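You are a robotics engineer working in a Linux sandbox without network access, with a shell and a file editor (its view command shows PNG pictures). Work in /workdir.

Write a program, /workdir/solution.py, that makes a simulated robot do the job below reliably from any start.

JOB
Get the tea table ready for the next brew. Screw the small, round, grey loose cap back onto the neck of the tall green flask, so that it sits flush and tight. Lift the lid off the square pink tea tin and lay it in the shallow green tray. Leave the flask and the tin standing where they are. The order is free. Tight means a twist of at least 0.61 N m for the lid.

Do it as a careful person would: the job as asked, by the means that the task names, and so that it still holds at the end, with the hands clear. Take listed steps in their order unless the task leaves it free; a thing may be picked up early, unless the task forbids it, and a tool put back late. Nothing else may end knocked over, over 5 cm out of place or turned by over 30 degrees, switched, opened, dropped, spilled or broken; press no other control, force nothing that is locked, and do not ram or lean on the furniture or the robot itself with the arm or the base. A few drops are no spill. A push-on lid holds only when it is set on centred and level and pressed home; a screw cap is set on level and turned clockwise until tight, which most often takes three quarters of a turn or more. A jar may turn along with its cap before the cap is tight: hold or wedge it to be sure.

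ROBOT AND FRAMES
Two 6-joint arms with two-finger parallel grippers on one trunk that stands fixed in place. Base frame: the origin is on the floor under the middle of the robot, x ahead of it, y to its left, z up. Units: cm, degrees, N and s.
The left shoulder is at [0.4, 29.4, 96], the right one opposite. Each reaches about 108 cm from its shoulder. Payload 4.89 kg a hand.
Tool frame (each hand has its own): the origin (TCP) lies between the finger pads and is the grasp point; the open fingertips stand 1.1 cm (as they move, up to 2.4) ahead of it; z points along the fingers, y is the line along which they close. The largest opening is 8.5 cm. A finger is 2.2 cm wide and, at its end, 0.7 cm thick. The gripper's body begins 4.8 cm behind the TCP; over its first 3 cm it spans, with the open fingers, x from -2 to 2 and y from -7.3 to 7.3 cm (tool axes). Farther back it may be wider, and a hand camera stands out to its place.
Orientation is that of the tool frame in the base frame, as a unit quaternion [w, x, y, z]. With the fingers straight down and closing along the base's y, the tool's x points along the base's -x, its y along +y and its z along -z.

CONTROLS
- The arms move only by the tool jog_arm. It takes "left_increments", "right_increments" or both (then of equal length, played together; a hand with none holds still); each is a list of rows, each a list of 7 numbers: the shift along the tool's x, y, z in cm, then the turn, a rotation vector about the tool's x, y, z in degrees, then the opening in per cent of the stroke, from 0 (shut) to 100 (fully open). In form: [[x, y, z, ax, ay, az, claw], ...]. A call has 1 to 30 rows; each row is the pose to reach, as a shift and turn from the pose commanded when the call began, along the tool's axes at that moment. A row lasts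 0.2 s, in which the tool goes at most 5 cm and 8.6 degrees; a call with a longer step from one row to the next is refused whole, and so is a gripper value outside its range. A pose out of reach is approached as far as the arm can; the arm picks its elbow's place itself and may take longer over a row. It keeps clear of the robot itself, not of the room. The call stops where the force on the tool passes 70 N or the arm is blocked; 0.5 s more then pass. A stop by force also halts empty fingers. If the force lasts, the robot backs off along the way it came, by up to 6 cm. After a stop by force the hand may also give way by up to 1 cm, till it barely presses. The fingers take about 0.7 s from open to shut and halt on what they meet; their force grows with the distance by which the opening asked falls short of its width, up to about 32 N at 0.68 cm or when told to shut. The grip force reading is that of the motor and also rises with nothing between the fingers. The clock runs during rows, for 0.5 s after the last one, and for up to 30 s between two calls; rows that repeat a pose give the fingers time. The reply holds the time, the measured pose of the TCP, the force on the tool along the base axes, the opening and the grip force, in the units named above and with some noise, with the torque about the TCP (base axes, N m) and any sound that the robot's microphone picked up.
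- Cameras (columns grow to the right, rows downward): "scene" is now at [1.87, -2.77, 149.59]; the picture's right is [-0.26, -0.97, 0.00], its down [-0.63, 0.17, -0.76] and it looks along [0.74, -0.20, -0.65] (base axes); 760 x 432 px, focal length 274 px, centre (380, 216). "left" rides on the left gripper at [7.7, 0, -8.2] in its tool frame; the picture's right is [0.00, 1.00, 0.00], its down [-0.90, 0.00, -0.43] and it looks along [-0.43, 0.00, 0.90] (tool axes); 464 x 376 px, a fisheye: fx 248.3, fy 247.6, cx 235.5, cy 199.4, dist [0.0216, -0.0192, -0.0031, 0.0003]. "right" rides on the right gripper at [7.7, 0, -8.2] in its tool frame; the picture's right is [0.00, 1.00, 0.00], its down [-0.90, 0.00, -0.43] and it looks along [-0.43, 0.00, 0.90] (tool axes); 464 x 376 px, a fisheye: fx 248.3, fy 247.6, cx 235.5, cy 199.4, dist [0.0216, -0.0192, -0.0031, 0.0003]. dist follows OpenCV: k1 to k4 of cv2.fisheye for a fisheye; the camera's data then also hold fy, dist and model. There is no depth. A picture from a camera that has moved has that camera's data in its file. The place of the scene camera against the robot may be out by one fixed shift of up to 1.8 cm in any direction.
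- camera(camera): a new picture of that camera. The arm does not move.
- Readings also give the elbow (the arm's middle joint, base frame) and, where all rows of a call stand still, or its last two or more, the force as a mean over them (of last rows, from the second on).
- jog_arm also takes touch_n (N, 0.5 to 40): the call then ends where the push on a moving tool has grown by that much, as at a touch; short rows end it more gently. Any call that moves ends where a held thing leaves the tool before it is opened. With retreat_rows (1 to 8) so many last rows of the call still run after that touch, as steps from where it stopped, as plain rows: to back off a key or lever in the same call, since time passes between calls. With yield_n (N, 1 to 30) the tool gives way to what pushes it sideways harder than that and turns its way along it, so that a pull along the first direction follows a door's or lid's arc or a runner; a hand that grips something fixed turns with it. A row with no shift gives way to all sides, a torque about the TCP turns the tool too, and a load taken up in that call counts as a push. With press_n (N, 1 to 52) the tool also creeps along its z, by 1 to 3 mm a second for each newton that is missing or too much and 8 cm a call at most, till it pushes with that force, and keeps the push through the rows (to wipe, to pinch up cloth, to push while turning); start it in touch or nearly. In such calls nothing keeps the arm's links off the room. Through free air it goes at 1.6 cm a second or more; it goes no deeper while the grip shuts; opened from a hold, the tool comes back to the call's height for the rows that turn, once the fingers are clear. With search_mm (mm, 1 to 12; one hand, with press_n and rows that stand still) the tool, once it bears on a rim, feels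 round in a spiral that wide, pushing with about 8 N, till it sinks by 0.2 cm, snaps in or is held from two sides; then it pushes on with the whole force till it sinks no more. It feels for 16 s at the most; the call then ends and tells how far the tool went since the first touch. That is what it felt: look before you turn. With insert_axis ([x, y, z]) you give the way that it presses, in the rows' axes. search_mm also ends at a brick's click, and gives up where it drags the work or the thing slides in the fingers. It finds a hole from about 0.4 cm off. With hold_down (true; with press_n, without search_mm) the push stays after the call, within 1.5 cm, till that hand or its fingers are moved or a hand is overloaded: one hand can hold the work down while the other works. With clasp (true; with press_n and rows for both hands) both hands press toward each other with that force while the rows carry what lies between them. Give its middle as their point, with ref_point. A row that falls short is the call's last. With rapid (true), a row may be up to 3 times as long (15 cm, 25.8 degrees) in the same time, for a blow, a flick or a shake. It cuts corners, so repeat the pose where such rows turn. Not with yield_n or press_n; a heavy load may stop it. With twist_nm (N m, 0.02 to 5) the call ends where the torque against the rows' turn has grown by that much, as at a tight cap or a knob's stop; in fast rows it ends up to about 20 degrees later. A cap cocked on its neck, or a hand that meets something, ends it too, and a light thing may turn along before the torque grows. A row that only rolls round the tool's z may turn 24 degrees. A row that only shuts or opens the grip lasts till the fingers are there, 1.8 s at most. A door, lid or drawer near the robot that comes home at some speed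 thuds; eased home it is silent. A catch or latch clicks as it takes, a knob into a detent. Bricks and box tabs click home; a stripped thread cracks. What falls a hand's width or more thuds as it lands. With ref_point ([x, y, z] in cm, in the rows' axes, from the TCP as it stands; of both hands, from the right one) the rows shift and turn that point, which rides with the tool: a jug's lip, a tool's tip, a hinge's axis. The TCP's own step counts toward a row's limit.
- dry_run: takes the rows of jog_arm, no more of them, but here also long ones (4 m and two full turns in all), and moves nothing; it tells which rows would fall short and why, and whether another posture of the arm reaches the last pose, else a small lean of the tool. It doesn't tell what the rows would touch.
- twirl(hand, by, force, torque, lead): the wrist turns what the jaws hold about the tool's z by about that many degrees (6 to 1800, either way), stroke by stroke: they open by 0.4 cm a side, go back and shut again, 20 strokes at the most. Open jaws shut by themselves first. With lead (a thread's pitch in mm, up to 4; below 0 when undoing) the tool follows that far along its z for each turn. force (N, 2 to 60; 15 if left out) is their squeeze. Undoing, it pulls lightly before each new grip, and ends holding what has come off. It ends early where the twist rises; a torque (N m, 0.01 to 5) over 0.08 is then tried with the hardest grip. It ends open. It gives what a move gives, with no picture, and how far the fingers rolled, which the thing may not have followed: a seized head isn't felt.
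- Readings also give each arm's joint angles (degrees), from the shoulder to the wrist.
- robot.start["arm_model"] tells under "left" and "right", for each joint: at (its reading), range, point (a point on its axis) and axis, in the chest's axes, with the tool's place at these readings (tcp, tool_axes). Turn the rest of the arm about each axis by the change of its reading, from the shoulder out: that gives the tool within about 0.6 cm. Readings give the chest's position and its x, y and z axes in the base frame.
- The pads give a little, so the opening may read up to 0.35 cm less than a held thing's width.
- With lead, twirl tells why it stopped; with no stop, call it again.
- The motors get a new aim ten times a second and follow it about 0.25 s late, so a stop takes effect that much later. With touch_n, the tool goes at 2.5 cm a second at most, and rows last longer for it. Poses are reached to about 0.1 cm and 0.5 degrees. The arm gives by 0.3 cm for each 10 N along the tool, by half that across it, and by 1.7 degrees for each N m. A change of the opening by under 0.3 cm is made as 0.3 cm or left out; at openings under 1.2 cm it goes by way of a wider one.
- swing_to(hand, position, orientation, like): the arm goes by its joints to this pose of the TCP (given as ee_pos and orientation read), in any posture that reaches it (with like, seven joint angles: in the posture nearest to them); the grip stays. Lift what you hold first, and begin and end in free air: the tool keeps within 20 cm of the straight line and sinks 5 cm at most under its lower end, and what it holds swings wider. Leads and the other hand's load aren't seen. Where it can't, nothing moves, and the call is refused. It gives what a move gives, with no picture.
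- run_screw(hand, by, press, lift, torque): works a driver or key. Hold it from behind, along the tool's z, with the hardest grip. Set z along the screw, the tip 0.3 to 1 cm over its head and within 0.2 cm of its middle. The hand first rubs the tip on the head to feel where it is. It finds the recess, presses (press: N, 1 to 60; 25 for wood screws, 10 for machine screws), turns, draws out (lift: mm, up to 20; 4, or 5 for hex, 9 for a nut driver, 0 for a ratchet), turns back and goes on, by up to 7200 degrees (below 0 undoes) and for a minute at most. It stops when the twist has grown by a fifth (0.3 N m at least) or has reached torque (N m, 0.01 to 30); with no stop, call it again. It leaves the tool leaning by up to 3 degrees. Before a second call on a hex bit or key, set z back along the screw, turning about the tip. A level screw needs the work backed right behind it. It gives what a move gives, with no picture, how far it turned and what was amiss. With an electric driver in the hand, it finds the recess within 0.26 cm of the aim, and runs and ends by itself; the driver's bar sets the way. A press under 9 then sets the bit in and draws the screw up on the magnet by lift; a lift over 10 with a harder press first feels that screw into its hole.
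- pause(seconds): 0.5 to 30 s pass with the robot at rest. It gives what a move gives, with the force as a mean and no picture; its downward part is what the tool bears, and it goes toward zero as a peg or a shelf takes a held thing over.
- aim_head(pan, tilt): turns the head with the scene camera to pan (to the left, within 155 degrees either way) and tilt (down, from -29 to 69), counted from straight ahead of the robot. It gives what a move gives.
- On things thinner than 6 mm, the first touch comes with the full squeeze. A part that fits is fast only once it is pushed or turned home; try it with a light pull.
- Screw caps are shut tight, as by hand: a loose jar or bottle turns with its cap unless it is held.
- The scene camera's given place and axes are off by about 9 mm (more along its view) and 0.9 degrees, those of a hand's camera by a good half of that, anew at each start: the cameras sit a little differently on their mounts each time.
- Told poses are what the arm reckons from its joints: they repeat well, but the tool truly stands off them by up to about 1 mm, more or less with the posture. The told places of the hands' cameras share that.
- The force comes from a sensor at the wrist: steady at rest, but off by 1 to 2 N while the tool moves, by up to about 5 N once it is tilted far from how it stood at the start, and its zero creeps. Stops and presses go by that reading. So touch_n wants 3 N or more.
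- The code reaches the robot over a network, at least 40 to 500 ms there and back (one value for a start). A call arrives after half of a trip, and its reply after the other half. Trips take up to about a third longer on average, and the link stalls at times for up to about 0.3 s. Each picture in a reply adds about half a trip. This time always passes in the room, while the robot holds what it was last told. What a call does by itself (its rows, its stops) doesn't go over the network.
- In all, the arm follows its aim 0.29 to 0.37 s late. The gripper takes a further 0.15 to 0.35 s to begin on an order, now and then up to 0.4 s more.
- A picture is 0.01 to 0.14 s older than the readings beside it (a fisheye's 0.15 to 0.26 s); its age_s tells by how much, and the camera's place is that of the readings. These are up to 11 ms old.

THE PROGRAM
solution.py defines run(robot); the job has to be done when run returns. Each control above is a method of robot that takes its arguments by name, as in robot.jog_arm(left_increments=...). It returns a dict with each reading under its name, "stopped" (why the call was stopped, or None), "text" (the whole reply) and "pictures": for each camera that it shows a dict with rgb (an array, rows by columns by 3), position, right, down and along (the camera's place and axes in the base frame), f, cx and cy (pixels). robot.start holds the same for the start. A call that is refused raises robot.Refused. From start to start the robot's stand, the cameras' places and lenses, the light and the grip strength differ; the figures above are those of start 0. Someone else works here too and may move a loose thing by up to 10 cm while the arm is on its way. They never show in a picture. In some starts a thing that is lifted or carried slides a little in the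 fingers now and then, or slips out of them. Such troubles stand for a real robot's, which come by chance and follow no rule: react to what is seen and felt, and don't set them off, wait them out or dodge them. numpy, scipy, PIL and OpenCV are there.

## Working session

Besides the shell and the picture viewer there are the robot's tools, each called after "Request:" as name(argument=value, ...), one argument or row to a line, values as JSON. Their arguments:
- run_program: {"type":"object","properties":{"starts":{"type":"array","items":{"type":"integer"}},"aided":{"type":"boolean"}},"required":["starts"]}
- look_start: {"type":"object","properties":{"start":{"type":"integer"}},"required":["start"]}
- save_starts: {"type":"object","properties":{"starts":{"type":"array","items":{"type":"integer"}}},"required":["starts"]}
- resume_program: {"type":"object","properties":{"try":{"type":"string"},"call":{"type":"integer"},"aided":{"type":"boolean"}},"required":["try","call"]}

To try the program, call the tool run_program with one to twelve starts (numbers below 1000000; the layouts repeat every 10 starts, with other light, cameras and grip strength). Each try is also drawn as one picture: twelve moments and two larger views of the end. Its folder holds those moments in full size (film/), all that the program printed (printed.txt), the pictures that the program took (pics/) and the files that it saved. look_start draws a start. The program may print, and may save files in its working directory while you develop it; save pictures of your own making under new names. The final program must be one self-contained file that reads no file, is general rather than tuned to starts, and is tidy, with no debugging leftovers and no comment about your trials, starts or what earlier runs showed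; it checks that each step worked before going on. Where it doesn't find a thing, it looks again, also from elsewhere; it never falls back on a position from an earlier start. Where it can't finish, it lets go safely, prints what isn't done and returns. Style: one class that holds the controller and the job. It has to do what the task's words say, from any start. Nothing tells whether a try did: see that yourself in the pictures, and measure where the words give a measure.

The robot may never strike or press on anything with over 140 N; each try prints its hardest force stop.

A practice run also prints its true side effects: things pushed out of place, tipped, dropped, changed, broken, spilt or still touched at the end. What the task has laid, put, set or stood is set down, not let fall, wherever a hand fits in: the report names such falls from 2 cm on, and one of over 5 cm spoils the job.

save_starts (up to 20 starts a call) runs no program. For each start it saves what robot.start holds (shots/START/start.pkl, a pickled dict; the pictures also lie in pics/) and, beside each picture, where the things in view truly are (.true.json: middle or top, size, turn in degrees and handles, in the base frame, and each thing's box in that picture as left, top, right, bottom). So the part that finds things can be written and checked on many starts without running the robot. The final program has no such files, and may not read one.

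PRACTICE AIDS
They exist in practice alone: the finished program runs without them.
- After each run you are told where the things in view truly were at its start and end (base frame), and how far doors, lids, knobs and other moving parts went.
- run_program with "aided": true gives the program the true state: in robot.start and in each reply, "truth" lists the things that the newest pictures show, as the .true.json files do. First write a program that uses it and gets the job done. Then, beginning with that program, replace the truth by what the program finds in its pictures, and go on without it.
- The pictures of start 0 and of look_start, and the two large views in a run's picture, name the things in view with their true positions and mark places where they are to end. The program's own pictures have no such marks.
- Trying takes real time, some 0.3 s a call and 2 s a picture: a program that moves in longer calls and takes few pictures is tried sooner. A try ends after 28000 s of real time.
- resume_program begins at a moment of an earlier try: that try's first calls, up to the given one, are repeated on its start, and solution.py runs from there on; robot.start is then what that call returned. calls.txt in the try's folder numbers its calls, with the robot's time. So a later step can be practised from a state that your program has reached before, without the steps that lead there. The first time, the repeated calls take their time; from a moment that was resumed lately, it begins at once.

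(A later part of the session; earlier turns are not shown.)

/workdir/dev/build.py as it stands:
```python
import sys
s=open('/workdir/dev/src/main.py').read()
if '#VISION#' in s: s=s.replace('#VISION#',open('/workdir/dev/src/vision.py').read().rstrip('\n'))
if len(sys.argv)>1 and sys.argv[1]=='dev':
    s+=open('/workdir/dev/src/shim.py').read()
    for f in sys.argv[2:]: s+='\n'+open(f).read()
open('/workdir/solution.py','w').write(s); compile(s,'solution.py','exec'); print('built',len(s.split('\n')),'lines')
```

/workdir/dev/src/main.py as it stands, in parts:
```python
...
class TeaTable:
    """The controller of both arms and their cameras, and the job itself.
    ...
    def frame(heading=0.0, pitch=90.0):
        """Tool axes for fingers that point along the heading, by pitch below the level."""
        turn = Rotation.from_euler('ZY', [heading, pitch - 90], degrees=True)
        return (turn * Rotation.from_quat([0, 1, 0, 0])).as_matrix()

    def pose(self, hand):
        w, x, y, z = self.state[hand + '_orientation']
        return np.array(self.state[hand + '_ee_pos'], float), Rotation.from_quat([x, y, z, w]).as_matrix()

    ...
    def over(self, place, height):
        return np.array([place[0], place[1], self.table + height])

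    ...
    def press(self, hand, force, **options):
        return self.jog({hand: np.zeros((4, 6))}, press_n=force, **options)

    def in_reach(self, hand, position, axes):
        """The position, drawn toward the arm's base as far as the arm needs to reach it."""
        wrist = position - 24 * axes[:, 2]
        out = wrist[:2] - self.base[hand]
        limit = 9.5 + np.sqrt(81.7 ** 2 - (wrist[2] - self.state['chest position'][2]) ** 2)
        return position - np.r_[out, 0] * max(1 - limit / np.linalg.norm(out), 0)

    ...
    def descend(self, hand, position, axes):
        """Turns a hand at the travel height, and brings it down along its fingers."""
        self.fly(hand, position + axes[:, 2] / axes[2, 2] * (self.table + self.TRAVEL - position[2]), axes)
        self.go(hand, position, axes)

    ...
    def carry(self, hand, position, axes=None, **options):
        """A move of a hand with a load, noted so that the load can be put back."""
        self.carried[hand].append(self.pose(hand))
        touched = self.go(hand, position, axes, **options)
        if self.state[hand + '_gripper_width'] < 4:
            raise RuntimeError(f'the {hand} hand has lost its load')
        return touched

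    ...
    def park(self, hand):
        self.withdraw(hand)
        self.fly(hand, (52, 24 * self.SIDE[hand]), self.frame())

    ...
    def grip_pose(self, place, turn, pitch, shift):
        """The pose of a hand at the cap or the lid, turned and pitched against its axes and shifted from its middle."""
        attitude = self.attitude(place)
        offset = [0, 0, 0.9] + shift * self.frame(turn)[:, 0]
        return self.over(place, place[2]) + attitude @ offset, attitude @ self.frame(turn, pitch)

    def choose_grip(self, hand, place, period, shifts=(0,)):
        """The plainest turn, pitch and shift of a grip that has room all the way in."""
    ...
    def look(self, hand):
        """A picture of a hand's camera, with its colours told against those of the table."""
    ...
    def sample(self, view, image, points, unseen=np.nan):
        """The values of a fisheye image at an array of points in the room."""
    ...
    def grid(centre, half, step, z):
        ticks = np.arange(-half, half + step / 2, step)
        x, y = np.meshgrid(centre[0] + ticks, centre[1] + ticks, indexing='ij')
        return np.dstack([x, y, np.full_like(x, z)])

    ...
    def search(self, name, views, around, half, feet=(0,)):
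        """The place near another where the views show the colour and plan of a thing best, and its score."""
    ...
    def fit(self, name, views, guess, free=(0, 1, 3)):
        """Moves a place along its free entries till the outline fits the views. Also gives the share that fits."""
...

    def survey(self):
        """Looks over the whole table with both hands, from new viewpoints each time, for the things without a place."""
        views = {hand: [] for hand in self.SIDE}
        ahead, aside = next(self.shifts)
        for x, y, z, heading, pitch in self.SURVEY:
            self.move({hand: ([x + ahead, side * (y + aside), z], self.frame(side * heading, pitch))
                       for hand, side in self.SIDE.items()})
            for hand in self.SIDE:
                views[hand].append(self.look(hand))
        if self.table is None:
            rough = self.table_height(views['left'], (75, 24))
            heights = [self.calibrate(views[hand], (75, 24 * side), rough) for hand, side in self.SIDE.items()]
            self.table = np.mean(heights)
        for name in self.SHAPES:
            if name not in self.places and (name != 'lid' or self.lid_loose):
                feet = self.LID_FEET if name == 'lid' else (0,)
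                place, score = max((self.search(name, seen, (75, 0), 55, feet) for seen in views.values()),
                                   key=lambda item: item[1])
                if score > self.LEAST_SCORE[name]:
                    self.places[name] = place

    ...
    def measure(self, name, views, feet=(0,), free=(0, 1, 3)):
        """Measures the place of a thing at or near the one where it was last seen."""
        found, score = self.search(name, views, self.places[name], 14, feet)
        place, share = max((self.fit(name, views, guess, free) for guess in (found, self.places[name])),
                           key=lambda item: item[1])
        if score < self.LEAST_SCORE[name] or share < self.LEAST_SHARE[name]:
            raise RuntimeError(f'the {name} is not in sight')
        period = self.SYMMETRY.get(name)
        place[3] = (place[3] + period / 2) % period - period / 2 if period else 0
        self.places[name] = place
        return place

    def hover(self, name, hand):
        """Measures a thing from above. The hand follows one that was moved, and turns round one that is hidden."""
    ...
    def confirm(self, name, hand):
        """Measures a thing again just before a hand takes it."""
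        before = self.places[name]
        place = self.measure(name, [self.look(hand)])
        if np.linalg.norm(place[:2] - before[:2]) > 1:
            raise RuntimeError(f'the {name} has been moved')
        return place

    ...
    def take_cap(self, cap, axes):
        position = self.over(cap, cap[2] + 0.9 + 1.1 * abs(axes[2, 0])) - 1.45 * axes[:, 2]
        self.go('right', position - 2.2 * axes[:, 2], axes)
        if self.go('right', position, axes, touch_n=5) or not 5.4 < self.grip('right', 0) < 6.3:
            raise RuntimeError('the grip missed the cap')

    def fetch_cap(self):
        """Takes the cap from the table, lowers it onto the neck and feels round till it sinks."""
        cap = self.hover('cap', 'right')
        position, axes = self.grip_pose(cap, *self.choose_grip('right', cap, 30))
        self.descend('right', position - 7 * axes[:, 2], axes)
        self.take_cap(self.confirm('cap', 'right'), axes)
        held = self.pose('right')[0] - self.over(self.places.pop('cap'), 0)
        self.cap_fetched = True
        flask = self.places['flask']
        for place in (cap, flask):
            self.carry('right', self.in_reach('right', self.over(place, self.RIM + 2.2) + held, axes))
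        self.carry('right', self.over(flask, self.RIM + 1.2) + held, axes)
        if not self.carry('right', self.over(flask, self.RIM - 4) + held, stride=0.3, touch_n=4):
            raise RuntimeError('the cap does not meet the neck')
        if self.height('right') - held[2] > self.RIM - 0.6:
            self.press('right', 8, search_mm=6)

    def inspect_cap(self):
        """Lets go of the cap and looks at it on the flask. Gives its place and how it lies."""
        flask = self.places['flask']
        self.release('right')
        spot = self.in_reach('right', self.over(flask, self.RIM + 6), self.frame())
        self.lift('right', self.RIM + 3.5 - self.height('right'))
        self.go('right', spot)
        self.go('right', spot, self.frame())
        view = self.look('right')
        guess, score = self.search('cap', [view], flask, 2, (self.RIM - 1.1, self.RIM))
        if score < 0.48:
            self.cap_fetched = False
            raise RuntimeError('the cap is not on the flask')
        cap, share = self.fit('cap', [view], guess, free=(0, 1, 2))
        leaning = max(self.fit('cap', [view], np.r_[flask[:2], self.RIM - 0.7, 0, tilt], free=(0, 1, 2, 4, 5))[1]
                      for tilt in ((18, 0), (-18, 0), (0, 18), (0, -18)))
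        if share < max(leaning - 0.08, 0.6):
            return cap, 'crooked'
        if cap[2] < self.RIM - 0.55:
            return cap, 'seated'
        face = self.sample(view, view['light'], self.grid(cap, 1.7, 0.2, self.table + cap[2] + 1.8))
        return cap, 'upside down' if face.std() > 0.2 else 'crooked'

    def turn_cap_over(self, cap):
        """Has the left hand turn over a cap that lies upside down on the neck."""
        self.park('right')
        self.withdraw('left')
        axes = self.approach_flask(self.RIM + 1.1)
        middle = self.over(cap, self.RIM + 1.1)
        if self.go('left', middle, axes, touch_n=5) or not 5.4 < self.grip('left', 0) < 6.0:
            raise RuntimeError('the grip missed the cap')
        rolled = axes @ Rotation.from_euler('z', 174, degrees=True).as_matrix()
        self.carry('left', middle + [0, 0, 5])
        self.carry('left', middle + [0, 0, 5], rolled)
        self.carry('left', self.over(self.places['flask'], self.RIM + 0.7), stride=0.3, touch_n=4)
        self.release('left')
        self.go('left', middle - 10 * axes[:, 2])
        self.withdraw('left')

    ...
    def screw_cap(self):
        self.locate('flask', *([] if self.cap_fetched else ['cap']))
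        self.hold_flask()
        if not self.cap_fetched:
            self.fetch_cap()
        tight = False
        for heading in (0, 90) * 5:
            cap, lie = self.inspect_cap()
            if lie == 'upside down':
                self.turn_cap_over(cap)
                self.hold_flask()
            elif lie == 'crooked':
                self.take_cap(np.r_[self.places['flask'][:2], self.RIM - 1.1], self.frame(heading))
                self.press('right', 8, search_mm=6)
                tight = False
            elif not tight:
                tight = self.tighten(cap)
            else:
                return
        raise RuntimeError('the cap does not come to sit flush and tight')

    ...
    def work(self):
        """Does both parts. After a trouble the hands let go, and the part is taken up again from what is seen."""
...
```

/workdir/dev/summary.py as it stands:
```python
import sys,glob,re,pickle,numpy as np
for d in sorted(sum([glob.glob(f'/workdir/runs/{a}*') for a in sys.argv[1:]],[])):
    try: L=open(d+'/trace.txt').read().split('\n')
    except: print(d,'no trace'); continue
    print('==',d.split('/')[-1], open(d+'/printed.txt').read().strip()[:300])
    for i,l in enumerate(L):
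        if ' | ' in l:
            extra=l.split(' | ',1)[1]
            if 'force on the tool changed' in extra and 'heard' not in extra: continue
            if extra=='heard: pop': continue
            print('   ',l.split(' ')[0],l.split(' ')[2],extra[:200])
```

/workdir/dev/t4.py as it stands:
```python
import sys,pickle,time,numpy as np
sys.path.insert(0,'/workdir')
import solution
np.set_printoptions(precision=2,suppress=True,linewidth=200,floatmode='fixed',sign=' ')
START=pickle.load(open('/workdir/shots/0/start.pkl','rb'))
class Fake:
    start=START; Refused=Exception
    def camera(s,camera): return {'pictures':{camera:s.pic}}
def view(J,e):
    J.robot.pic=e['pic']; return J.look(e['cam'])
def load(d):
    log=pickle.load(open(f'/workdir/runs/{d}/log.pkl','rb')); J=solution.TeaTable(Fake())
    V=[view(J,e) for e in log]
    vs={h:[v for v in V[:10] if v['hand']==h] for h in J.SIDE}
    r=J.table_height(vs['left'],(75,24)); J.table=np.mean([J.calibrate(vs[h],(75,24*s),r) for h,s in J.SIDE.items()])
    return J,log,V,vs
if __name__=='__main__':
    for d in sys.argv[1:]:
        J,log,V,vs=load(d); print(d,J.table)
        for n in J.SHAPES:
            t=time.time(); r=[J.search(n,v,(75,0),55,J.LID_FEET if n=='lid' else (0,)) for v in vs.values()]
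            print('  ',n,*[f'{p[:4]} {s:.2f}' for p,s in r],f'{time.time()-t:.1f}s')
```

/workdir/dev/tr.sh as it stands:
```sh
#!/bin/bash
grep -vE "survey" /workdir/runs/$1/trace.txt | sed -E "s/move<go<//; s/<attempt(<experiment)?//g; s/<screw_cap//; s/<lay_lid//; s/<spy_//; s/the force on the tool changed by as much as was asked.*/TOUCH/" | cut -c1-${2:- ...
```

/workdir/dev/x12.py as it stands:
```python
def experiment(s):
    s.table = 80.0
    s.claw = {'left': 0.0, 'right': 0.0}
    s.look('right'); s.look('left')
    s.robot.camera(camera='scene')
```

```bash
cd /workdir && python - <<'E'
p='dev/src/main.py'; s=open(p).read()
old=s[s.index("    def fetch_cap(self):"):s.index("    def inspect_cap(self):")]
new='''    def fetch_cap(self):
        """Takes the cap from the table to the neck. A slide in the fingers shows by a change of their opening."""
        cap = self.hover('cap', 'right')
        position, axes = self.grip_pose(cap, *self.choose_grip('right', cap, 30))
        self.descend('right', position - 7 * axes[:, 2], axes)
        self.take_cap(self.confirm('cap', 'right'), axes)
        width = self.state['right_gripper_width']
        held = self.pose('right')[0] - self.over(self.places.pop('cap'), 0)
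        self.cap_fetched = True
        for place in (cap, self.places['flask']):
            self.carry('right', self.in_reach('right', self.over(place, self.RIM + 2.2) + held, axes))
        if abs(self.state['right_gripper_width'] - width) > 0.035 or not self.seat_cap(held, axes):
            self.cap_fetched = False
            raise RuntimeError('the cap needs a new grip')

    def seat_cap(self, held, axes):
        """Lowers the cap onto the neck, and feels round if it lands on the rim. Tells whether it has sunk."""
        mouth = self.over(self.places['flask'], self.RIM) + held
        self.carry('right', mouth + [0, 0, 1.2], axes)
        touched = self.carry('right', mouth - [0, 0, 3], stride=0.3, touch_n=4)
        if touched and self.pose('right')[0][2] > mouth[2] - 0.6:
            self.press('right', 8, search_mm=6)
        return touched and self.pose('right')[0][2] < mouth[2] - 0.6

'''
s=s.replace(old,new)
open(p,'w').write(s)
E
cat dev/t16.py; cat dev/t14.py | head -40
```

```text
from t5 import *
D=sum([pickle.load(open(f,'rb')) for f in sys.argv[1:]],[]); J=solution.TeaTable(Fake()); R=[]; ims=[]
for d in D:
    J.table=d['table']; J.mount=d['mount']; v=view(J,d)
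    if v['right'][1]<.95: continue
    g,score=J.search('cap',[v],np.array(d['flask']),2,(J.RIM-1.1,J.RIM))
    c,share=J.fit('cap',[v],g,(0,1,2))
    face=J.sample(v,v['light'],J.grid(d['flask'],1.2,.2,J.table+J.RIM+.6))
    R.append((score,share,np.median(face),d['tilt'])); ims.append((score,d['run'],v['rgb'][130:330,135:335,::-1].copy()))
R=np.array(R); S=R[R[:,3]<3]; print(len(S),np.percentile(S,[0,5,20,50,100],axis=0)); print(R[R[:,3]>3])
ims.sort(key=lambda x:x[0]); cv2.imwrite('/workdir/m.png',np.hstack([i[2] for i in ims[:6]])); print([(round(i[0],2),i[1]) for i in ims[:6]])
R=[]
for d in pickle.load(open('flasks.pkl','rb')):
    J.table=d['table']; J.mount=d['mount']; v=view(J,d)
    if d['capped'] or np.linalg.norm(np.array(v['position'][:2])-d['true'][:2]+[7.7,0])>2: continue
    R.append((J.search('cap',[v],np.array(d['true']),2,(J.RIM-1.1,J.RIM))[1],np.median(J.sample(v,v['light'],J.grid(d['true'],1.2,.2,J.table+J.RIM+.6)))))
print('open',len(R),np.percentile(R,[0,50,95,100],axis=0))
from t4 import *
import glob,os
from multiprocessing import Pool
def one(d):
    log=pickle.load(open(f'/workdir/runs/{d}/log.pkl','rb')); J=None; out=[]
    for e in log:
        T={(t['name'],t.get('size',[0])[0]):t for t in e.get('truth') or []}
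        c=T.get(('lid',5.8)); f=T.get(('tea flask',10.0))
        if c and f and e['cam']=='right' and c['centre'][2]>105 and 'right_ee_pos' in e['read'] and e['read']['right_gripper_width']>8 and e['read']['right_ee_pos'][2]<112.5 and np.linalg.norm(np.array(e['read']['right_ee_pos'][:2])-c['centre'][:2])<4:
            if J is None:
                try: J=load(d)[0]
                except Exception: return []
            out.append(dict(run=d,n=e['n'],table=J.table,mount=dict(J.mount),pic=e['pic'],cam=e['cam'],flask=f['centre'],cap=c['centre'],tilt=c.get('tilt',0)))
    return out
if __name__=='__main__':
    ds=[os.path.basename(p) for r in sys.argv[2:] for p in sorted(glob.glob(f'/workdir/runs/{r}_*')) if os.path.exists(p+'/log.pkl')]
    with Pool(2) as p: D=sum(p.map(one,ds),[])
    pickle.dump(D,open(sys.argv[1],'wb')); print(len(D))
```

```bash
cd /workdir && python dev/build.py >/dev/null && cd dev && time python t14.py caps2.pkl 024 025 026 027 028 029 030 && cat > t18.py <<'E'
from t5 import *
D=sum([pickle.load(open(f,'rb')) for f in sys.argv[1:]],[]); J=solution.TeaTable(Fake()); R=[]
for d in D:
    J.table=d['table']; J.mount=d['mount']; v=view(J,d); flask=np.array(d['flask'])
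    if v['right'][1]<.95: continue
    g,score=J.search('cap',[v],flask,2,(J.RIM-1.1,J.RIM))
    c,share=J.fit('cap',[v],g,(0,1,2))
    lean=max(J.fit('cap',[v],np.r_[flask[:2],J.RIM-0.7,0,t],free=(0,1,2,4,5))[1] for t in ((18,0),(-18,0),(0,18),(0,-18)))
    r=(score,share,lean,*(c[:2]-flask[:2]),c[2],d['cap'][2]-.9-80,d['tilt']); R.append(r)
    if d['tilt']>3 or share<max(lean-.08,.6) or c[2]>J.RIM-.55 or np.hypot(*r[3:5])>.4: print(d['run'],d['n'],np.array(r))
R=np.array(R); S=R[(R[:,-1]<3)&(R[:,-2]<25)]; print(len(S)); print(np.percentile(np.c_[S,S[:,5]-S[:,6]],[0,5,50,95,100],axis=0))
E
python t18.py caps.pkl caps2.pkl
```

```text
127
016_start17 69 [ 0.62  0.67  0.93 -0.90 -0.01 25.58 25.00 19.00]
017_start3 46 [  0.75   0.89   0.89  -0.07   0.34  26.02  25.80 180.00]
023_start0 60 [ 0.77  0.60  0.97 -1.88 -0.01 26.73 25.10 21.00]
023_start10 59 [  0.78   0.53   0.95   0.85   0.35  23.93  25.10  15.00]
023_start7 59 [  0.85   0.68   0.97   1.03   0.28  23.64  25.10  16.00]
024_start2 89 [ 0.73  0.77  0.98 -0.77  0.06 25.92 25.00 18.00]
024_start2 89 [ 0.73  0.77  0.98 -0.77  0.06 25.92 25.00 18.00]
029_start0 74 [  0.77   0.93   0.79  -0.21   0.33  25.69  25.80 180.00]
029_start0 133 [  0.79   0.90   0.80  -0.04   0.92  25.72  25.80 180.00]
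029_start1 73 [   0.80    0.55    0.78    0.82    0.25   22.64   25.80  180.00]
029_start1 132 [   0.76    0.63    0.79    1.35    0.75   22.55   25.80  180.00]
029_start2 74 [  0.81   1.00   0.82  -0.20   0.19  25.97  25.80 180.00]
029_start2 133 [  0.81   0.88   0.78  -0.13   0.61  26.11  25.80 180.00]
029_start3 74 [  0.76   0.93   0.96  -0.28   0.04  25.98  25.80 180.00]
029_start3 133 [  0.76   0.90   0.80  -0.06   0.79  26.01  25.80 180.00]
030_start28 47 [ 0.82  0.73  0.62 -0.58 -1.36 23.75 24.80 49.00]
159
[[ 0.81  0.89  0.89 -0.28 -0.11 24.23 24.40  0.00 -0.17]
 [ 0.83  0.92  0.92 -0.24 -0.07 24.33 24.40  0.00 -0.10]
 [ 0.87  0.96  0.96 -0.05  0.02 24.62 24.60  0.00  0.10]
 [ 0.91  1.00  1.00  0.08  0.19 24.93 24.70  0.00  0.30]
 [ 0.94  1.00  1.00  0.11  0.24 24.99 24.70  1.00  0.39]]
real	0m37.464s
user	1m10.422s
sys	0m1.974s
```

```bash
cd /workdir/dev && cat > t19.py <<'E'
from t5 import *
D=sum([pickle.load(open(f,'rb')) for f in sys.argv[1:]],[]); J=solution.TeaTable(Fake()); R=[]; ims=[]
for d in D:
    J.table=d['table']; J.mount=d['mount']; v=view(J,d); flask=np.array(d['flask'])
    if v['right'][1]<.95: continue
    g,score=J.search('cap',[v],flask,2,(J.RIM-1.1,J.RIM))
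    face=J.sample(v,v['light'],J.grid(g,1.5,.2,J.table+g[2]+1.8))
    face2=J.sample(v,v['light'],J.grid(flask,1.5,.2,J.table+J.RIM+1.3))
    r=(face.std(),face2.std(),g[2],d['tilt']); R.append(r)
    if d['tilt']>3: print(d['run'],d['n'],np.array(r)); ims.append(v['rgb'][150:310,155:315,::-1].copy())
R=np.array(R); S=R[(R[:,-1]<3)]; print(len(S)); print(np.percentile(S,[0,5,50,95,100],axis=0))
cv2.imwrite('/workdir/m.png',np.vstack([np.hstack(ims[:8]),np.hstack(ims[8:16])]))
E
python t19.py caps.pkl caps2.pkl
```

```text
016_start17 69 [  0.13   0.03  24.70  19.00]
017_start3 46 [   0.16    0.20   24.70  180.00]
023_start0 60 [  0.07   0.06  24.70  21.00]
023_start10 59 [  0.06   0.07  24.70  15.00]
023_start7 59 [  0.06   0.07  24.70  16.00]
024_start2 89 [  0.15   0.08  24.70  18.00]
024_start2 89 [  0.15   0.08  24.70  18.00]
029_start0 74 [   0.16    0.37   24.70  180.00]
029_start0 133 [   0.23    0.26   24.70  180.00]
029_start1 73 [   0.07    0.27   24.70  180.00]
029_start1 132 [   0.09    0.14   24.70  180.00]
029_start2 74 [   0.23    0.19   24.70  180.00]
029_start2 133 [   0.10    0.12   24.70  180.00]
029_start3 74 [   0.28    0.27   24.70  180.00]
029_start3 133 [   0.34    0.20   25.80  180.00]
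030_start28 47 [  0.12   0.89  24.70  49.00]
159
[[  0.00   0.00  24.70   0.00]
 [  0.00   0.00  24.70   0.00]
 [  0.02   0.02  24.70   0.00]
 [  0.02   0.05  24.70   0.00]
 [  0.04   0.06  24.70   1.00]]
```

View /workdir/m.png

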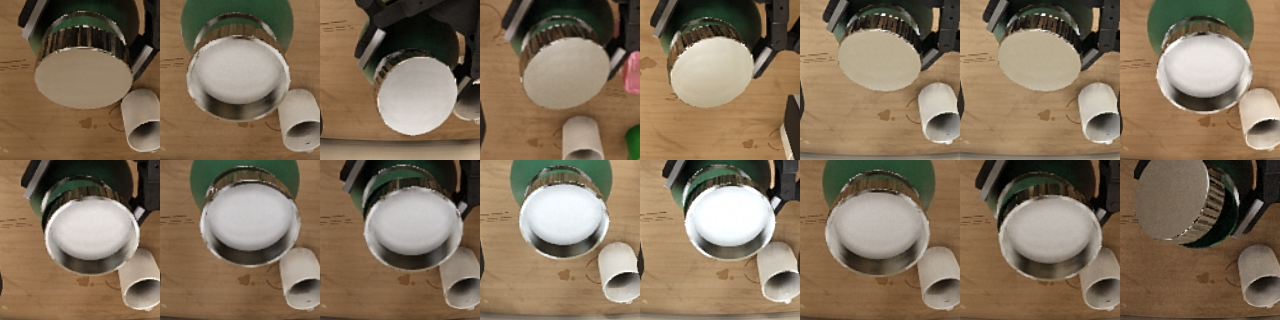

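```bash
cd /workdir && python - <<'E'
p='dev/src/main.py'; s=open(p).read()
old=s[s.index("        guess, score = self.search('cap', [view], flask, 2"):s.index("    def turn_cap_over")]
new='''        if self.search('cap', [view], flask, 2, (self.RIM - 1.1, self.RIM))[1] < 0.48:
            self.cap_fetched = False
            raise RuntimeError('the cap is not on the flask')
        cap, share = self.best_fit('cap', [view], [[*flask[:2], self.RIM - sunk, 0, 0, 0] for sunk in (0, 1.1)], (0, 1, 2))
        tilted = [[*flask[:2], self.RIM - 0.7, 0, *tilt] for tilt in ((18, 0), (-18, 0), (0, 18), (0, -18))]
        leaning = self.best_fit('cap', [view], tilted, (0, 1, 2, 4, 5))[1]
        if share < max(leaning - 0.08, 0.78) or np.linalg.norm(cap[:2] - flask[:2]) > 1.2:
            return cap, 'crooked'
        if cap[2] < self.RIM - 0.55:
            return cap, 'seated'
        face = self.sample(view, view['light'], self.grid(cap, 1.7, 0.2, self.table + cap[2] + 1.8))
        return cap, 'upside down' if face.std() > 0.2 else 'crooked'

'''
s=s.replace(old,new)
s=s.replace('''    def survey(self):
''','''    def best_fit(self, name, views, guesses, free):
        return max((self.fit(name, views, np.array(guess), free) for guess in guesses), key=lambda item: item[1])

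    def survey(self):
''')
s=s.replace('''        place, share = max((self.fit(name, views, guess, free) for guess in (found, self.places[name])),
                           key=lambda item: item[1])
''','''        place, share = self.best_fit(name, views, (found, self.places[name]), free)
''')
open(p,'w').write(s)
E
python dev/build.py && cd dev && cat > t20.py <<'E'
from t5 import *
import collections
D=sum([pickle.load(open(f,'rb')) for f in sys.argv[1:]],[]); J=solution.TeaTable(Fake()); C=collections.Counter(); rng=np.random.default_rng(0); E=[]
for n in ('release','lift','go'): setattr(J,n,lambda *a,**k:None)
J.height=lambda h:0
for d in D:
    J.table=d['table']; J.mount=d['mount']; v=view(J,d)
    if v['right'][1]<.95: continue
    J.places['flask']=np.r_[np.array(d['flask'][:2])+rng.normal(0,.15,2),0,0,0,0]
    c,lie=J.inspect_cap(); k='flat' if d['tilt']<3 else 'inv' if d['tilt']>90 else 'tilt'
    C[k,lie]+=1
    if k=='flat': E.append(np.r_[c[:2]-d['cap'][:2],c[2]+80.9-d['cap'][2]])
    if (k,lie) not in (('flat','seated'),('inv','upside down'),('tilt','crooked')): print(d['run'],d['n'],c,d['cap'],lie)
print(C); print(np.percentile(E,[0,5,50,95,100],axis=0))
E
python t20.py caps.pkl caps2.pkl
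```

```text
built 767 lines
029_start1 73 [70.92 -9.95 22.64  0.00  0.00  0.00] [69.9, -10.0, 106.7] crooked
029_start1 132 [71.45 -9.55 22.56  0.00  0.00  0.00] [70.3, -9.7, 106.7] crooked
Counter({('flat', 'seated'): 159, ('tilt', 'crooked'): 7, ('inv', 'upside down'): 7, ('inv', 'crooked'): 2})
[[-0.34 -0.10 -0.17]
 [-0.23 -0.06 -0.10]
 [-0.06  0.02  0.10]
 [ 0.08  0.20  0.30]
 [ 0.11  0.24  0.39]]
```

```bash
cd /workdir/dev && cat > t19.py <<'E'
from t5 import *
D=sum([pickle.load(open(f,'rb')) for f in sys.argv[1:]],[]); J=solution.TeaTable(Fake()); R=[]; ims=[]
for d in D:
    J.table=d['table']; J.mount=d['mount']; v=view(J,d); flask=np.array(d['flask'])
    if v['right'][1]<.95: continue
    r=[]
    for h,z in ((1.7,1.8),(1.7,1.5),(1.4,1.8),(1.4,2.2),(1.2,2.2)):
        f=J.sample(v,v['light'],J.grid(flask,h,.2,J.table+J.RIM+z)); r.append(f.std())
    r.append(d['tilt']); R.append(r)
    if d['tilt']>3: print(d['run'],d['n'],np.array(r))
R=np.array(R); S=R[(R[:,-1]<3)]; print(len(S)); print(np.percentile(S,[0,5,50,95,100],axis=0))
E
python t19.py caps.pkl caps2.pkl
```

```text
016_start17 69 [  0.13   0.12   0.02   0.09   0.03  19.00]
017_start3 46 [   0.43    0.34    0.33    0.47    0.41  180.00]
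023_start0 60 [  0.14   0.10   0.08   0.14   0.08  21.00]
023_start10 59 [  0.09   0.10   0.06   0.06   0.05  15.00]
023_start7 59 [  0.11   0.12   0.07   0.08   0.06  16.00]
024_start2 89 [  0.15   0.18   0.01   0.02   0.01  18.00]
024_start2 89 [  0.15   0.18   0.01   0.02   0.01  18.00]
029_start0 74 [   0.59    0.53    0.56    0.64    0.63  180.00]
029_start0 133 [   0.49    0.44    0.38    0.49    0.46  180.00]
029_start1 73 [   0.56    0.49    0.43    0.57    0.47  180.00]
029_start1 132 [   0.31    0.27    0.17    0.28    0.20  180.00]
029_start2 74 [   0.49    0.38    0.31    0.50    0.36  180.00]
029_start2 133 [   0.33    0.24    0.21    0.35    0.25  180.00]
029_start3 74 [   0.48    0.44    0.41    0.48    0.43  180.00]
029_start3 133 [   0.40    0.33    0.31    0.43    0.39  180.00]
030_start28 47 [  0.88   0.89   0.87   0.86   0.86  49.00]
159
[[ 0.07  0.02  0.00  0.03  0.00  0.00]
 [ 0.09  0.04  0.01  0.05  0.01  0.00]
 [ 0.14  0.09  0.03  0.12  0.04  0.00]
 [ 0.22  0.15  0.11  0.21  0.14  0.00]
 [ 0.23  0.17  0.13  0.23  0.16  1.00]]
```

```bash
cd /workdir && python - <<'E'
p='dev/src/main.py'; s=open(p).read()
old=s[s.index("        cap, share = self.best_fit('cap', [view], [[*flask[:2], self.RIM - sunk"):s.index("    def turn_cap_over")]
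new='''        seat = np.r_[flask[:2], self.RIM - 1.2, 0, 0, 0]
        cap, share = self.fit('cap', [view], seat, (0, 1, 2))
        tilted = [seat + [0, 0, 0.5, 0, *tilt] for tilt in ((18, 0), (-18, 0), (0, 18), (0, -18))]
        leaning = self.best_fit('cap', [view], tilted, (0, 1, 2, 4, 5))[1]
        if share > max(leaning - 0.08, 0.78) and np.all(np.abs(cap - seat)[:3] < [1.2, 1.2, 0.65]):
            return cap, 'seated'
        face = self.sample(view, view['light'], self.grid(flask, 1.4, 0.2, self.table + self.RIM + 2.2))
        return seat, 'upside down' if face.std() > 0.2 else 'crooked'

'''
s=s.replace(old,new)
s=s.replace("self.fit(name, views, np.array(guess), free) for guess","self.fit(name, views, guess, free) for guess")
s=s.replace("self.take_cap(np.r_[self.places['flask'][:2], self.RIM - 1.1], self.frame(heading))","self.take_cap(cap, self.frame(heading))")
s=s.replace("self.carry('left', self.over(self.places['flask'], self.RIM + 0.7), stride=0.3, touch_n=4)","self.carry('left', self.over(cap, self.RIM + 0.7), stride=0.3, touch_n=4)")
open(p,'w').write(s)
E
python dev/build.py && (cd dev && python t20.py caps.pkl caps2.pkl); python dev/build.py dev
```

```text
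built 766 lines
030_start28 47 [75.25 -9.91 24.60  0.00  0.00  0.00] [73.7, -11.3, 105.7] upside down
Counter({('flat', 'seated'): 159, ('inv', 'upside down'): 9, ('tilt', 'crooked'): 6, ('tilt', 'upside down'): 1})
[[-0.34 -0.10 -0.17]
 [-0.23 -0.06 -0.10]
 [-0.06  0.02  0.10]
 [ 0.08  0.20  0.30]
 [ 0.11  0.24  0.39]]
built 819 lines
```

Request:
run_program(
  starts=[28,29,30,31,32,33,34,35,36,37,38,39],
  aided=true,
)

```text
start 28: the program ran to its end; ended at 253 s after 142 calls; force stops 0; side effects: none; picture: runs/032_start28/film.png
truly, at the start (base frame, cm): tea flask middle [75.0, -10.0, 92.9], turned 0.0 degrees; tea tin middle [77.0, 10.0, 85.6], turned 0.0 degrees
truly, at the end (base frame, cm): tea flask middle [75.0, -10.2, 92.9], turned 0.0 degrees; tea tin middle [77.0, 10.0, 85.6], turned 0.0 degrees; lid middle [75.0, -10.2, 105.3], turned 99.0 degrees; lid middle [73.0, 26.8, 81.3], turned -90.0 degrees; kit tray middle [73.0, 27.0, 81.5], turned 0.0 degrees
truly, parts that move: first aid drawer slides from 0 (shut) to 312 (open) mm: 0 at the start, 0 to 0 on the way, 0 at the end; kettle lid turns from 0 (shut) to 82 (open) degrees: -0 at the start, -0 to -0 on the way, -0 at the end; kettle switch turns from 0 (shut) to 14 (open) degrees: 0 at the start, 0 to 0 on the way, 0 at the end; tea drawer slides from 0 (shut) to 312 (open) mm: 0 at the start, 0 to 0 on the way, 0 at the end
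The lid lies in the tray and the cap is tight.

start 29: the program ran to its end; ended at 243 s after 140 calls; force stops 0; side effects: none; picture: runs/032_start29/film.png
truly, at the start (base frame, cm): tea flask middle [75.0, -15.0, 92.9], turned 0.0 degrees; tea tin middle [77.0, 5.0, 85.6], turned 0.0 degrees
truly, at the end (base frame, cm): tea flask middle [75.0, -15.0, 92.9], turned 0.0 degrees; tea tin middle [77.1, 5.2, 85.6], turned 0.0 degrees; lid middle [75.0, -15.0, 105.3], turned 98.0 degrees; lid middle [73.1, 22.1, 81.3], turned -90.0 degrees; kit tray middle [73.0, 22.0, 81.5], turned 0.0 degrees
truly, parts that move: kettle lid turns from 0 (shut) to 82 (open) degrees: -0 at the start, -0 to -0 on the way, -0 at the end; kettle switch turns from 0 (shut) to 14 (open) degrees: 0 at the start, 0 to 0 on the way, 0 at the end; first aid drawer slides from 0 (shut) to 312 (open) mm: 0 at the start, 0 to 0 on the way, 0 at the end; tea drawer slides from 0 (shut) to 312 (open) mm: 0 at the start, 0 to 0 on the way, 0 at the end
The lid lies in the tray and the cap is tight.

start 30: the program ran to its end; ended at 228 s after 142 calls; force stops 0; side effects: none; picture: runs/032_start30/film.png
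truly, at the start (base frame, cm): tea flask middle [75.0, -15.0, 92.9], turned 0.0 degrees; tea tin middle [77.0, 5.0, 85.6], turned 0.0 degrees; lid middle [77.0, 5.0, 90.7], turned 0.0 degrees
truly, at the end (base frame, cm): tea flask middle [74.9, -15.0, 92.9], turned 0.0 degrees; tea tin middle [77.0, 5.1, 85.6], turned 0.0 degrees; lid middle [74.9, -15.0, 105.3], turned 98.0 degrees; lid middle [72.9, 22.1, 81.3], turned -90.0 degrees; kit tray middle [73.0, 22.0, 81.5], turned 0.0 degrees
truly, parts that move: kettle lid turns from 0 (shut) to 82 (open) degrees: -0 at the start, -0 to -0 on the way, -0 at the end; kettle switch turns from 0 (shut) to 14 (open) degrees: 0 at the start, 0 to 0 on the way, 0 at the end; first aid drawer slides from 0 (shut) to 312 (open) mm: 0 at the start, 0 to 0 on the way, 0 at the end; tea drawer slides from 0 (shut) to 312 (open) mm: 0 at the start, 0 to 0 on the way, 0 at the end
The lid lies in the tray and the cap is tight.

start 31: the program ran to its end; ended at 298 s after 142 calls; force stops 0; side effects: none; picture: runs/032_start31/film.png
truly, at the start (base frame, cm): tea flask middle [70.0, -10.0, 92.9], turned 0.0 degrees; tea tin middle [72.0, 10.0, 85.6], turned 0.0 degrees
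truly, at the end (base frame, cm): tea flask middle [70.0, -10.1, 92.9], turned 0.0 degrees; tea tin middle [72.0, 10.0, 85.6], turned 0.0 degrees; lid middle [70.0, -10.1, 105.3], turned 99.0 degrees; lid middle [67.9, 26.8, 81.3], turned -90.0 degrees; kit tray middle [68.1, 27.0, 81.5], turned 0.0 degrees
truly, parts that move: kettle lid turns from 0 (shut) to 82 (open) degrees: -0 at the start, -0 to -0 on the way, -0 at the end; first aid drawer slides from 0 (shut) to 312 (open) mm: 0 at the start, 0 to 0 on the way, 0 at the end; kettle switch turns from 0 (shut) to 14 (open) degrees: 0 at the start, 0 to 0 on the way, 0 at the end; tea drawer slides from 0 (shut) to 312 (open) mm: 0 at the start, 0 to 0 on the way, 0 at the end
The lid lies in the tray and the cap is tight.

start 32: the program ran to its end; ended at 249 s after 142 calls; force stops 0; side effects: none; picture: runs/032_start32/film.png
truly, at the start (base frame, cm): tea flask middle [75.0, -10.0, 92.9], turned 0.0 degrees; tea tin middle [77.0, 10.0, 85.6], turned 0.0 degrees
truly, at the end (base frame, cm): tea flask middle [74.9, -10.1, 92.9], turned 0.0 degrees; tea tin middle [77.0, 10.1, 85.6], turned 0.0 degrees; lid middle [74.9, -10.1, 105.3], turned 98.0 degrees; lid middle [72.9, 27.0, 81.3], turned -90.0 degrees; kit tray middle [73.0, 27.0, 81.5], turned 0.0 degrees
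truly, parts that move: first aid drawer slides from 0 (shut) to 312 (open) mm: 0 at the start, 0 to 0 on the way, 0 at the end; kettle lid turns from 0 (shut) to 82 (open) degrees: -0 at the start, -0 to -0 on the way, -0 at the end; kettle switch turns from 0 (shut) to 14 (open) degrees: 0 at the start, 0 to 0 on the way, 0 at the end; tea drawer slides from 0 (shut) to 312 (open) mm: 0 at the start, 0 to 0 on the way, 0 at the end
The lid lies in the tray and the cap is tight.

start 33: the program ran to its end; ended at 250 s after 143 calls; force stops 0; side effects: none; picture: runs/032_start33/film.png
truly, at the start (base frame, cm): tea flask middle [75.0, -15.0, 92.9], turned 0.0 degrees; tea tin middle [77.0, 5.0, 85.6], turned 0.0 degrees
truly, at the end (base frame, cm): tea flask middle [75.2, -14.9, 92.9], turned 0.0 degrees; tea tin middle [77.0, 5.0, 85.6], turned 0.0 degrees; lid middle [75.2, -14.9, 105.3], turned 98.0 degrees; lid middle [73.2, 22.0, 81.3], turned -90.0 degrees; kit tray middle [73.0, 22.0, 81.5], turned 0.0 degrees
truly, parts that move: kettle lid turns from 0 (shut) to 82 (open) degrees: -0 at the start, -0 to -0 on the way, -0 at the end; kettle switch turns from 0 (shut) to 14 (open) degrees: 0 at the start, 0 to 0 on the way, 0 at the end; first aid drawer slides from 0 (shut) to 312 (open) mm: 0 at the start, 0 to 0 on the way, 0 at the end; tea drawer slides from 0 (shut) to 312 (open) mm: 0 at the start, 0 to 0 on the way, 0 at the end
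The lid lies in the tray and the cap is tight.

start 34: the program ran to its end; ended at 248 s after 142 calls; force stops 0; side effects: none; picture: runs/032_start34/film.png
truly, at the start (base frame, cm): tea flask middle [70.0, -10.0, 92.9], turned 0.0 degrees; tea tin middle [72.0, 10.0, 85.6], turned 0.0 degrees; lid middle [72.0, 10.0, 90.7], turned 0.0 degrees
truly, at the end (base frame, cm): tea flask middle [70.0, -10.1, 92.9], turned 0.0 degrees; tea tin middle [72.0, 9.9, 85.6], turned 0.0 degrees; lid middle [70.0, -10.1, 105.3], turned 98.0 degrees; lid middle [67.9, 26.9, 81.3], turned -90.0 degrees; kit tray middle [68.0, 27.0, 81.5], turned 0.0 degrees
truly, parts that move: kettle lid turns from 0 (shut) to 82 (open) degrees: -0 at the start, -0 to -0 on the way, -0 at the end; first aid drawer slides from 0 (shut) to 312 (open) mm: 0 at the start, 0 to 0 on the way, 0 at the end; kettle switch turns from 0 (shut) to 14 (open) degrees: 0 at the start, 0 to 0 on the way, 0 at the end; tea drawer slides from 0 (shut) to 312 (open) mm: 0 at the start, 0 to 0 on the way, 0 at the end
The lid lies in the tray and the cap is tight.

start 35: the program ran to its end; ended at 245 s after 142 calls; force stops 0; side effects: none; picture: runs/032_start35/film.png
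truly, at the start (base frame, cm): tea flask middle [75.0, -10.0, 92.9], turned 0.0 degrees; tea tin middle [77.0, 10.0, 85.6], turned 0.0 degrees
truly, at the end (base frame, cm): tea flask middle [74.9, -10.1, 92.9], turned 0.0 degrees; tea tin middle [77.0, 10.1, 85.6], turned 0.0 degrees; lid middle [74.9, -10.1, 105.3], turned 98.0 degrees; lid middle [72.9, 26.9, 81.3], turned -90.0 degrees; kit tray middle [73.0, 27.0, 81.5], turned 0.0 degrees
truly, parts that move: first aid drawer slides from 0 (shut) to 312 (open) mm: 0 at the start, 0 to 0 on the way, 0 at the end; kettle lid turns from 0 (shut) to 82 (open) degrees: -0 at the start, -0 to -0 on the way, -0 at the end; kettle switch turns from 0 (shut) to 14 (open) degrees: 0 at the start, 0 to 0 on the way, 0 at the end; tea drawer slides from 0 (shut) to 312 (open) mm: 0 at the start, 0 to 0 on the way, 0 at the end
The lid lies in the tray and the cap is tight.

start 36: the program ran to its end; ended at 240 s after 144 calls; force stops 0; side effects: none; picture: runs/032_start36/film.png
truly, at the start (base frame, cm): tea flask middle [75.0, -15.0, 92.9], turned 0.0 degrees; tea tin middle [77.0, 5.0, 85.6], turned 0.0 degrees; lid middle [77.0, 5.0, 90.7], turned 0.0 degrees
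truly, at the end (base frame, cm): tea flask middle [74.9, -15.1, 92.9], turned 0.0 degrees; tea tin middle [77.0, 5.0, 85.6], turned 0.0 degrees; lid middle [74.9, -15.1, 105.3], turned 96.0 degrees; lid middle [72.9, 21.8, 81.3], turned -90.0 degrees; kit tray middle [73.0, 22.0, 81.5], turned 0.0 degrees
truly, parts that move: kettle lid turns from 0 (shut) to 82 (open) degrees: -0 at the start, -0 to -0 on the way, -0 at the end; kettle switch turns from 0 (shut) to 14 (open) degrees: 0 at the start, 0 to 0 on the way, 0 at the end; first aid drawer slides from 0 (shut) to 312 (open) mm: 0 at the start, 0 to 0 on the way, 0 at the end; tea drawer slides from 0 (shut) to 312 (open) mm: 0 at the start, 0 to 0 on the way, 0 at the end
The lid lies in the tray and the cap is tight.

start 37: the program ran to its end; ended at 240 s after 142 calls; force stops 0; side effects: none; picture: runs/032_start37/film.png
truly, at the start (base frame, cm): tea flask middle [70.0, -10.0, 92.9], turned 0.0 degrees; tea tin middle [72.0, 10.0, 85.6], turned 0.0 degrees; lid middle [72.0, 10.0, 90.7], turned 0.0 degrees
truly, at the end (base frame, cm): tea flask middle [70.0, -10.0, 92.9], turned -1.0 degrees; tea tin middle [72.1, 9.8, 85.6], turned 0.0 degrees; lid middle [70.0, -10.0, 105.3], turned 98.0 degrees; lid middle [67.8, 26.9, 81.3], turned -90.0 degrees; kit tray middle [68.0, 27.0, 81.5], turned 0.0 degrees
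truly, parts that move: kettle lid turns from 0 (shut) to 82 (open) degrees: -0 at the start, -0 to -0 on the way, -0 at the end; first aid drawer slides from 0 (shut) to 312 (open) mm: 0 at the start, 0 to 0 on the way, 0 at the end; kettle switch turns from 0 (shut) to 14 (open) degrees: 0 at the start, 0 to 0 on the way, 0 at the end; tea drawer slides from 0 (shut) to 312 (open) mm: 0 at the start, 0 to 0 on the way, 0 at the end
The lid lies in the tray and the cap is tight.

start 38: the program ran to its end; ended at 278 s after 140 calls; force stops 0; side effects: none; picture: runs/032_start38/film.png
truly, at the start (base frame, cm): tea flask middle [75.0, -10.0, 92.9], turned 0.0 degrees; tea tin middle [77.0, 10.0, 85.6], turned 0.0 degrees
truly, at the end (base frame, cm): tea flask middle [75.0, -10.2, 92.9], turned 0.0 degrees; tea tin middle [77.1, 10.3, 85.6], turned 0.0 degrees; lid middle [75.0, -10.2, 105.3], turned 98.0 degrees; lid middle [73.1, 27.0, 81.3], turned -90.0 degrees; kit tray middle [73.0, 27.0, 81.5], turned 0.0 degrees
truly, parts that move: first aid drawer slides from 0 (shut) to 312 (open) mm: 0 at the start, 0 to 0 on the way, 0 at the end; kettle lid turns from 0 (shut) to 82 (open) degrees: -0 at the start, -0 to -0 on the way, -0 at the end; kettle switch turns from 0 (shut) to 14 (open) degrees: 0 at the start, 0 to 0 on the way, 0 at the end; tea drawer slides from 0 (shut) to 312 (open) mm: 0 at the start, 0 to 0 on the way, 0 at the end
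The lid lies in the tray and the cap is tight.

start 39: the program ran to its end; ended at 297 s after 143 calls; force stops 0; side effects: none; picture: runs/032_start39/film.png
truly, at the start (base frame, cm): tea flask middle [75.0, -15.0, 92.9], turned 0.0 degrees; tea tin middle [77.0, 5.0, 85.6], turned 0.0 degrees
truly, at the end (base frame, cm): tea flask middle [75.1, -15.0, 92.9], turned 0.0 degrees; tea tin middle [77.0, 5.2, 85.6], turned 0.0 degrees; lid middle [75.1, -15.0, 105.3], turned 98.0 degrees; lid middle [73.2, 22.2, 81.3], turned -90.0 degrees; kit tray middle [73.0, 22.0, 81.5], turned 0.0 degrees
truly, parts that move: kettle lid turns from 0 (shut) to 82 (open) degrees: -0 at the start, -0 to -0 on the way, -0 at the end; kettle switch turns from 0 (shut) to 14 (open) degrees: 0 at the start, 0 to 0 on the way, 0 at the end; first aid drawer slides from 0 (shut) to 312 (open) mm: 0 at the start, 0 to 0 on the way, 0 at the end; tea drawer slides from 0 (shut) to 312 (open) mm: 0 at the start, 0 to 0 on the way, 0 at the end
The lid lies in the tray and the cap is tight.
```

```bash
cd /workdir && python dev/summary.py 032 | head -40; python dev/build.py >/dev/null; cd dev && python - <<'E'
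from t4 import *
J,log,V,vs=load('030_start28')
open('x13.py','w').write(f'''def experiment(s):
    s.table={J.table}; s.mount={{'left':np.array({J.mount['left'].tolist()}),'right':np.array({J.mount['right'].tolist()})}}
    s.claw={{'left':0.0,'right':0.0}}; s.bearing=24
    ax=s.frame(); la=s.frame(-30,0); F=np.array([75.02,-10.05,0,0,0,0])
    s.carried['right']=[(np.array([79.95,-25.07,82.32]),ax),(np.array([80.03,-25.18,110.3]),ax),(np.array([75.01,-10.12,110.41]),ax)]
    s.entered['left']=[(np.array([52,22,118.]),s.frame(0,65)),(s.over(F,33)-20*la[:,2],la)]+[(s.over(F,22)-g*la[:,2],la) for g in (13,9,5.5)]
    s.park('right'); s.look('right'); s.park('left')
    s.work()
''')
E
cd .. && python dev/build.py dev dev/x13.py
```

```text
== 032_start28 The lid lies in the tray and the cap is tight.
== 032_start29 The lid lies in the tray and the cap is tight.
== 032_start30 The lid lies in the tray and the cap is tight.
== 032_start31 The lid lies in the tray and the cap is tight.
== 032_start32 The lid lies in the tray and the cap is tight.
== 032_start33 The lid lies in the tray and the cap is tight.
    42 press<seat_cap<fetch_cap<screw_cap<attempt the right tool went since the first touch: [0.05, -0.14, -1.11] | stopped in row 4 (right hand): it sank and bears again, or is held from two sides; the commanded pose is now the measured one
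== 032_start34 The lid lies in the tray and the cap is tight.
== 032_start35 The lid lies in the tray and the cap is tight.
== 032_start36 The lid lies in the tray and the cap is tight.
== 032_start37 The lid lies in the tray and the cap is tight.
== 032_start38 The lid lies in the tray and the cap is tight.
== 032_start39 The lid lies in the tray and the cap is tight.
    42 press<seat_cap<fetch_cap<screw_cap<attempt the right tool went since the first touch: [0.13, -0.13, -1.13] | stopped in row 4 (right hand): it sank and bears again, or is held from two sides; the commanded pose is now the measured one
built 828 lines
```

Request:
resume_program(
  try="030_start28",
  call=40,
  aided=true,
)

```text
start 28: the program ran to its end; ended at 364 s after 161 calls; force stops 0; side effects: none; picture: runs/033_start28/film.png
truly, at the start (base frame, cm): tea flask middle [75.0, -10.0, 92.9], turned 0.0 degrees; tea tin middle [77.0, 10.0, 85.6], turned 0.0 degrees
truly, at the end (base frame, cm): tea flask middle [75.0, -10.1, 92.9], turned 0.0 degrees; tea tin middle [77.0, 10.1, 85.6], turned 0.0 degrees; lid middle [75.0, -10.1, 105.3], turned 98.0 degrees; lid middle [72.8, 27.2, 81.3], turned -91.0 degrees; kit tray middle [72.9, 27.0, 81.5], turned 0.0 degrees
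truly, parts that move: first aid drawer slides from 0 (shut) to 312 (open) mm: 0 at the start, 0 to 0 on the way, 0 at the end; kettle lid turns from 0 (shut) to 82 (open) degrees: -0 at the start, -0 to -0 on the way, -0 at the end; kettle switch turns from 0 (shut) to 14 (open) degrees: 0 at the start, 0 to 0 on the way, 0 at the end; tea drawer slides from 0 (shut) to 312 (open) mm: 0 at the start, 0 to 0 on the way, 0 at the end
The lid lies in the tray and the cap is tight.
```

```bash
cd /workdir && dev/tr.sh 033_start28 200 | head -16; python dev/summary.py 033; grep -c . runs/033_start28/trace.txt; grep -h "carry<fetch_cap\|carry<seat_cap" runs/032*/trace.txt | grep touch | sed -E 's/.* R \[([^]]*)\].* (w[0-9.]+) g.*j[^(]*\(.*/\1 \2/' | head -20
```

```text
1 t66.8 grip<withdraw<park<experiment   R [75.05, -10.13, 109.33] F[0.0, -0.3, 0.0] T[0.04, 0.0, 0.01] w5.8 g31.8 j14.9(L z102.37 F25.3 w7.32 g32.4)
2 t68.2 withdraw<park<experiment  {'touch_n': 6} R [74.99, -10.13, 110.42] F[0.3, -0.2, -0.3] T[0.02, 0.05, -0.01] w5.8 g31.8 j14.7(L z102.37 F25.4 w7.32 g32.4)
3 t69.4 grip<withdraw<park<experiment   R [74.99, -10.13, 110.42] F[0.1, 0.0, -0.6] T[-0.01, 0.01, -0.01] w5.8 g31.1 j14.7(L z102.37 F25.2 w7.32 g31.8)
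4 t76.8 withdraw<park<experiment  {'touch_n': 6} R [80.1, -25.1, 110.34] F[-0.1, 0.1, -0.2] T[-0.02, 0.0, 0.0] w5.8 g31.2 j2.4(L z102.38 F25.3 w7.32 g31.4)
5 t78.0 grip<withdraw<park<experiment   R [80.09, -25.09, 110.35] F[-0.6, 0.5, 0.2] T[-0.08, -0.08, -0.01] w5.8 g31.4 j2.4(L z102.38 F25.6 w7.32 g32.3)
6 t90.2 withdraw<park<experiment  {'touch_n': 6} R [79.92, -25.0, 82.32] F[0.1, 0.3, 0.6] T[-0.04, 0.03, -0.01] w5.8 g31.7 j2.8(L z102.38 F25.2 w7.32 g31.0)
7 t91.8 grip<release<withdraw<park<experiment   R [79.93, -25.0, 82.32] F[0.5, 0.3, 0.5] T[-0.04, 0.08, -0.01] w8.53 g0.1 j2.8(L z102.38 F25.4 w7.32 g32.3)
8 t93.1 lift<withdraw<park<experiment   R [79.96, -24.98, 85.3] F[0.2, 0.5, -0.4] T[-0.09, 0.01, -0.02] w8.53 g0.0 j2.8(L z102.38 F25.2 w7.32 g32.4)
9 t95.7 fly<withdraw<park<experiment   R [80.03, -25.0, 113.0] F[-0.2, 0.2, -0.1] T[-0.05, -0.02, 0.0] w8.53 g0.0 j2.8(L z102.38 F25.4 w7.32 g31.9)
10 t98.5 fly<park<experiment   R [51.98, -24.03, 113.03] F[1.0, -0.2, -0.4] T[0.02, 0.14, 0.0] w8.53 g0.1 j5.6(L z102.38 F23.1 w7.32 g31.6)
11 tNone look<experiment camera {'camera': 'right'}
      FIRST ('tea flask', (10.0, 10.0, 25.8)) (75.0, -10.0, 92.9, 0.0, 0)
      FIRST ('tea tin', (7.4, 7.4, 11.3)) (77.0, 10.0, 85.6, 0.0, 0)
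      FIRST ('lid', (8.2, 8.2, 1.8)) (77.0, 10.0, 90.7, 0.0, 0)
      FIRST ('lid', (5.8, 5.8, 1.8)) (80.0, -24.2, 80.9, -1.0, 0)
12 t101.5 press<bear_down<release<withdraw<park<experiment  {'press_n': 4, 'insert_axis': [1, 0, 0], 'hold_down': True} L [74.93, -10.0, 102.96] F[-1.2, -1.8, 11.7] T[0.1, 0.22, 0.25] w6.72 g32.3 j-0.
== 033_start28 The lid lies in the tray and the cap is tight.
242
74.91, -10.02, 107.0 w5.73
75.16, -15.14, 106.83 w5.71
74.98, -14.89, 107.02 w5.74
69.89, -10.04, 106.99 w5.73
74.9, -10.06, 106.95 w5.74
75.1, -14.85, 108.02 w5.73
69.96, -9.99, 106.97 w5.72
74.98, -10.01, 106.96 w5.71
75.12, -14.99, 106.97 w5.71
69.94, -9.9, 107.07 w5.72
75.1, -10.19, 106.54 w5.72
75.14, -14.8, 108.12 w5.74
```

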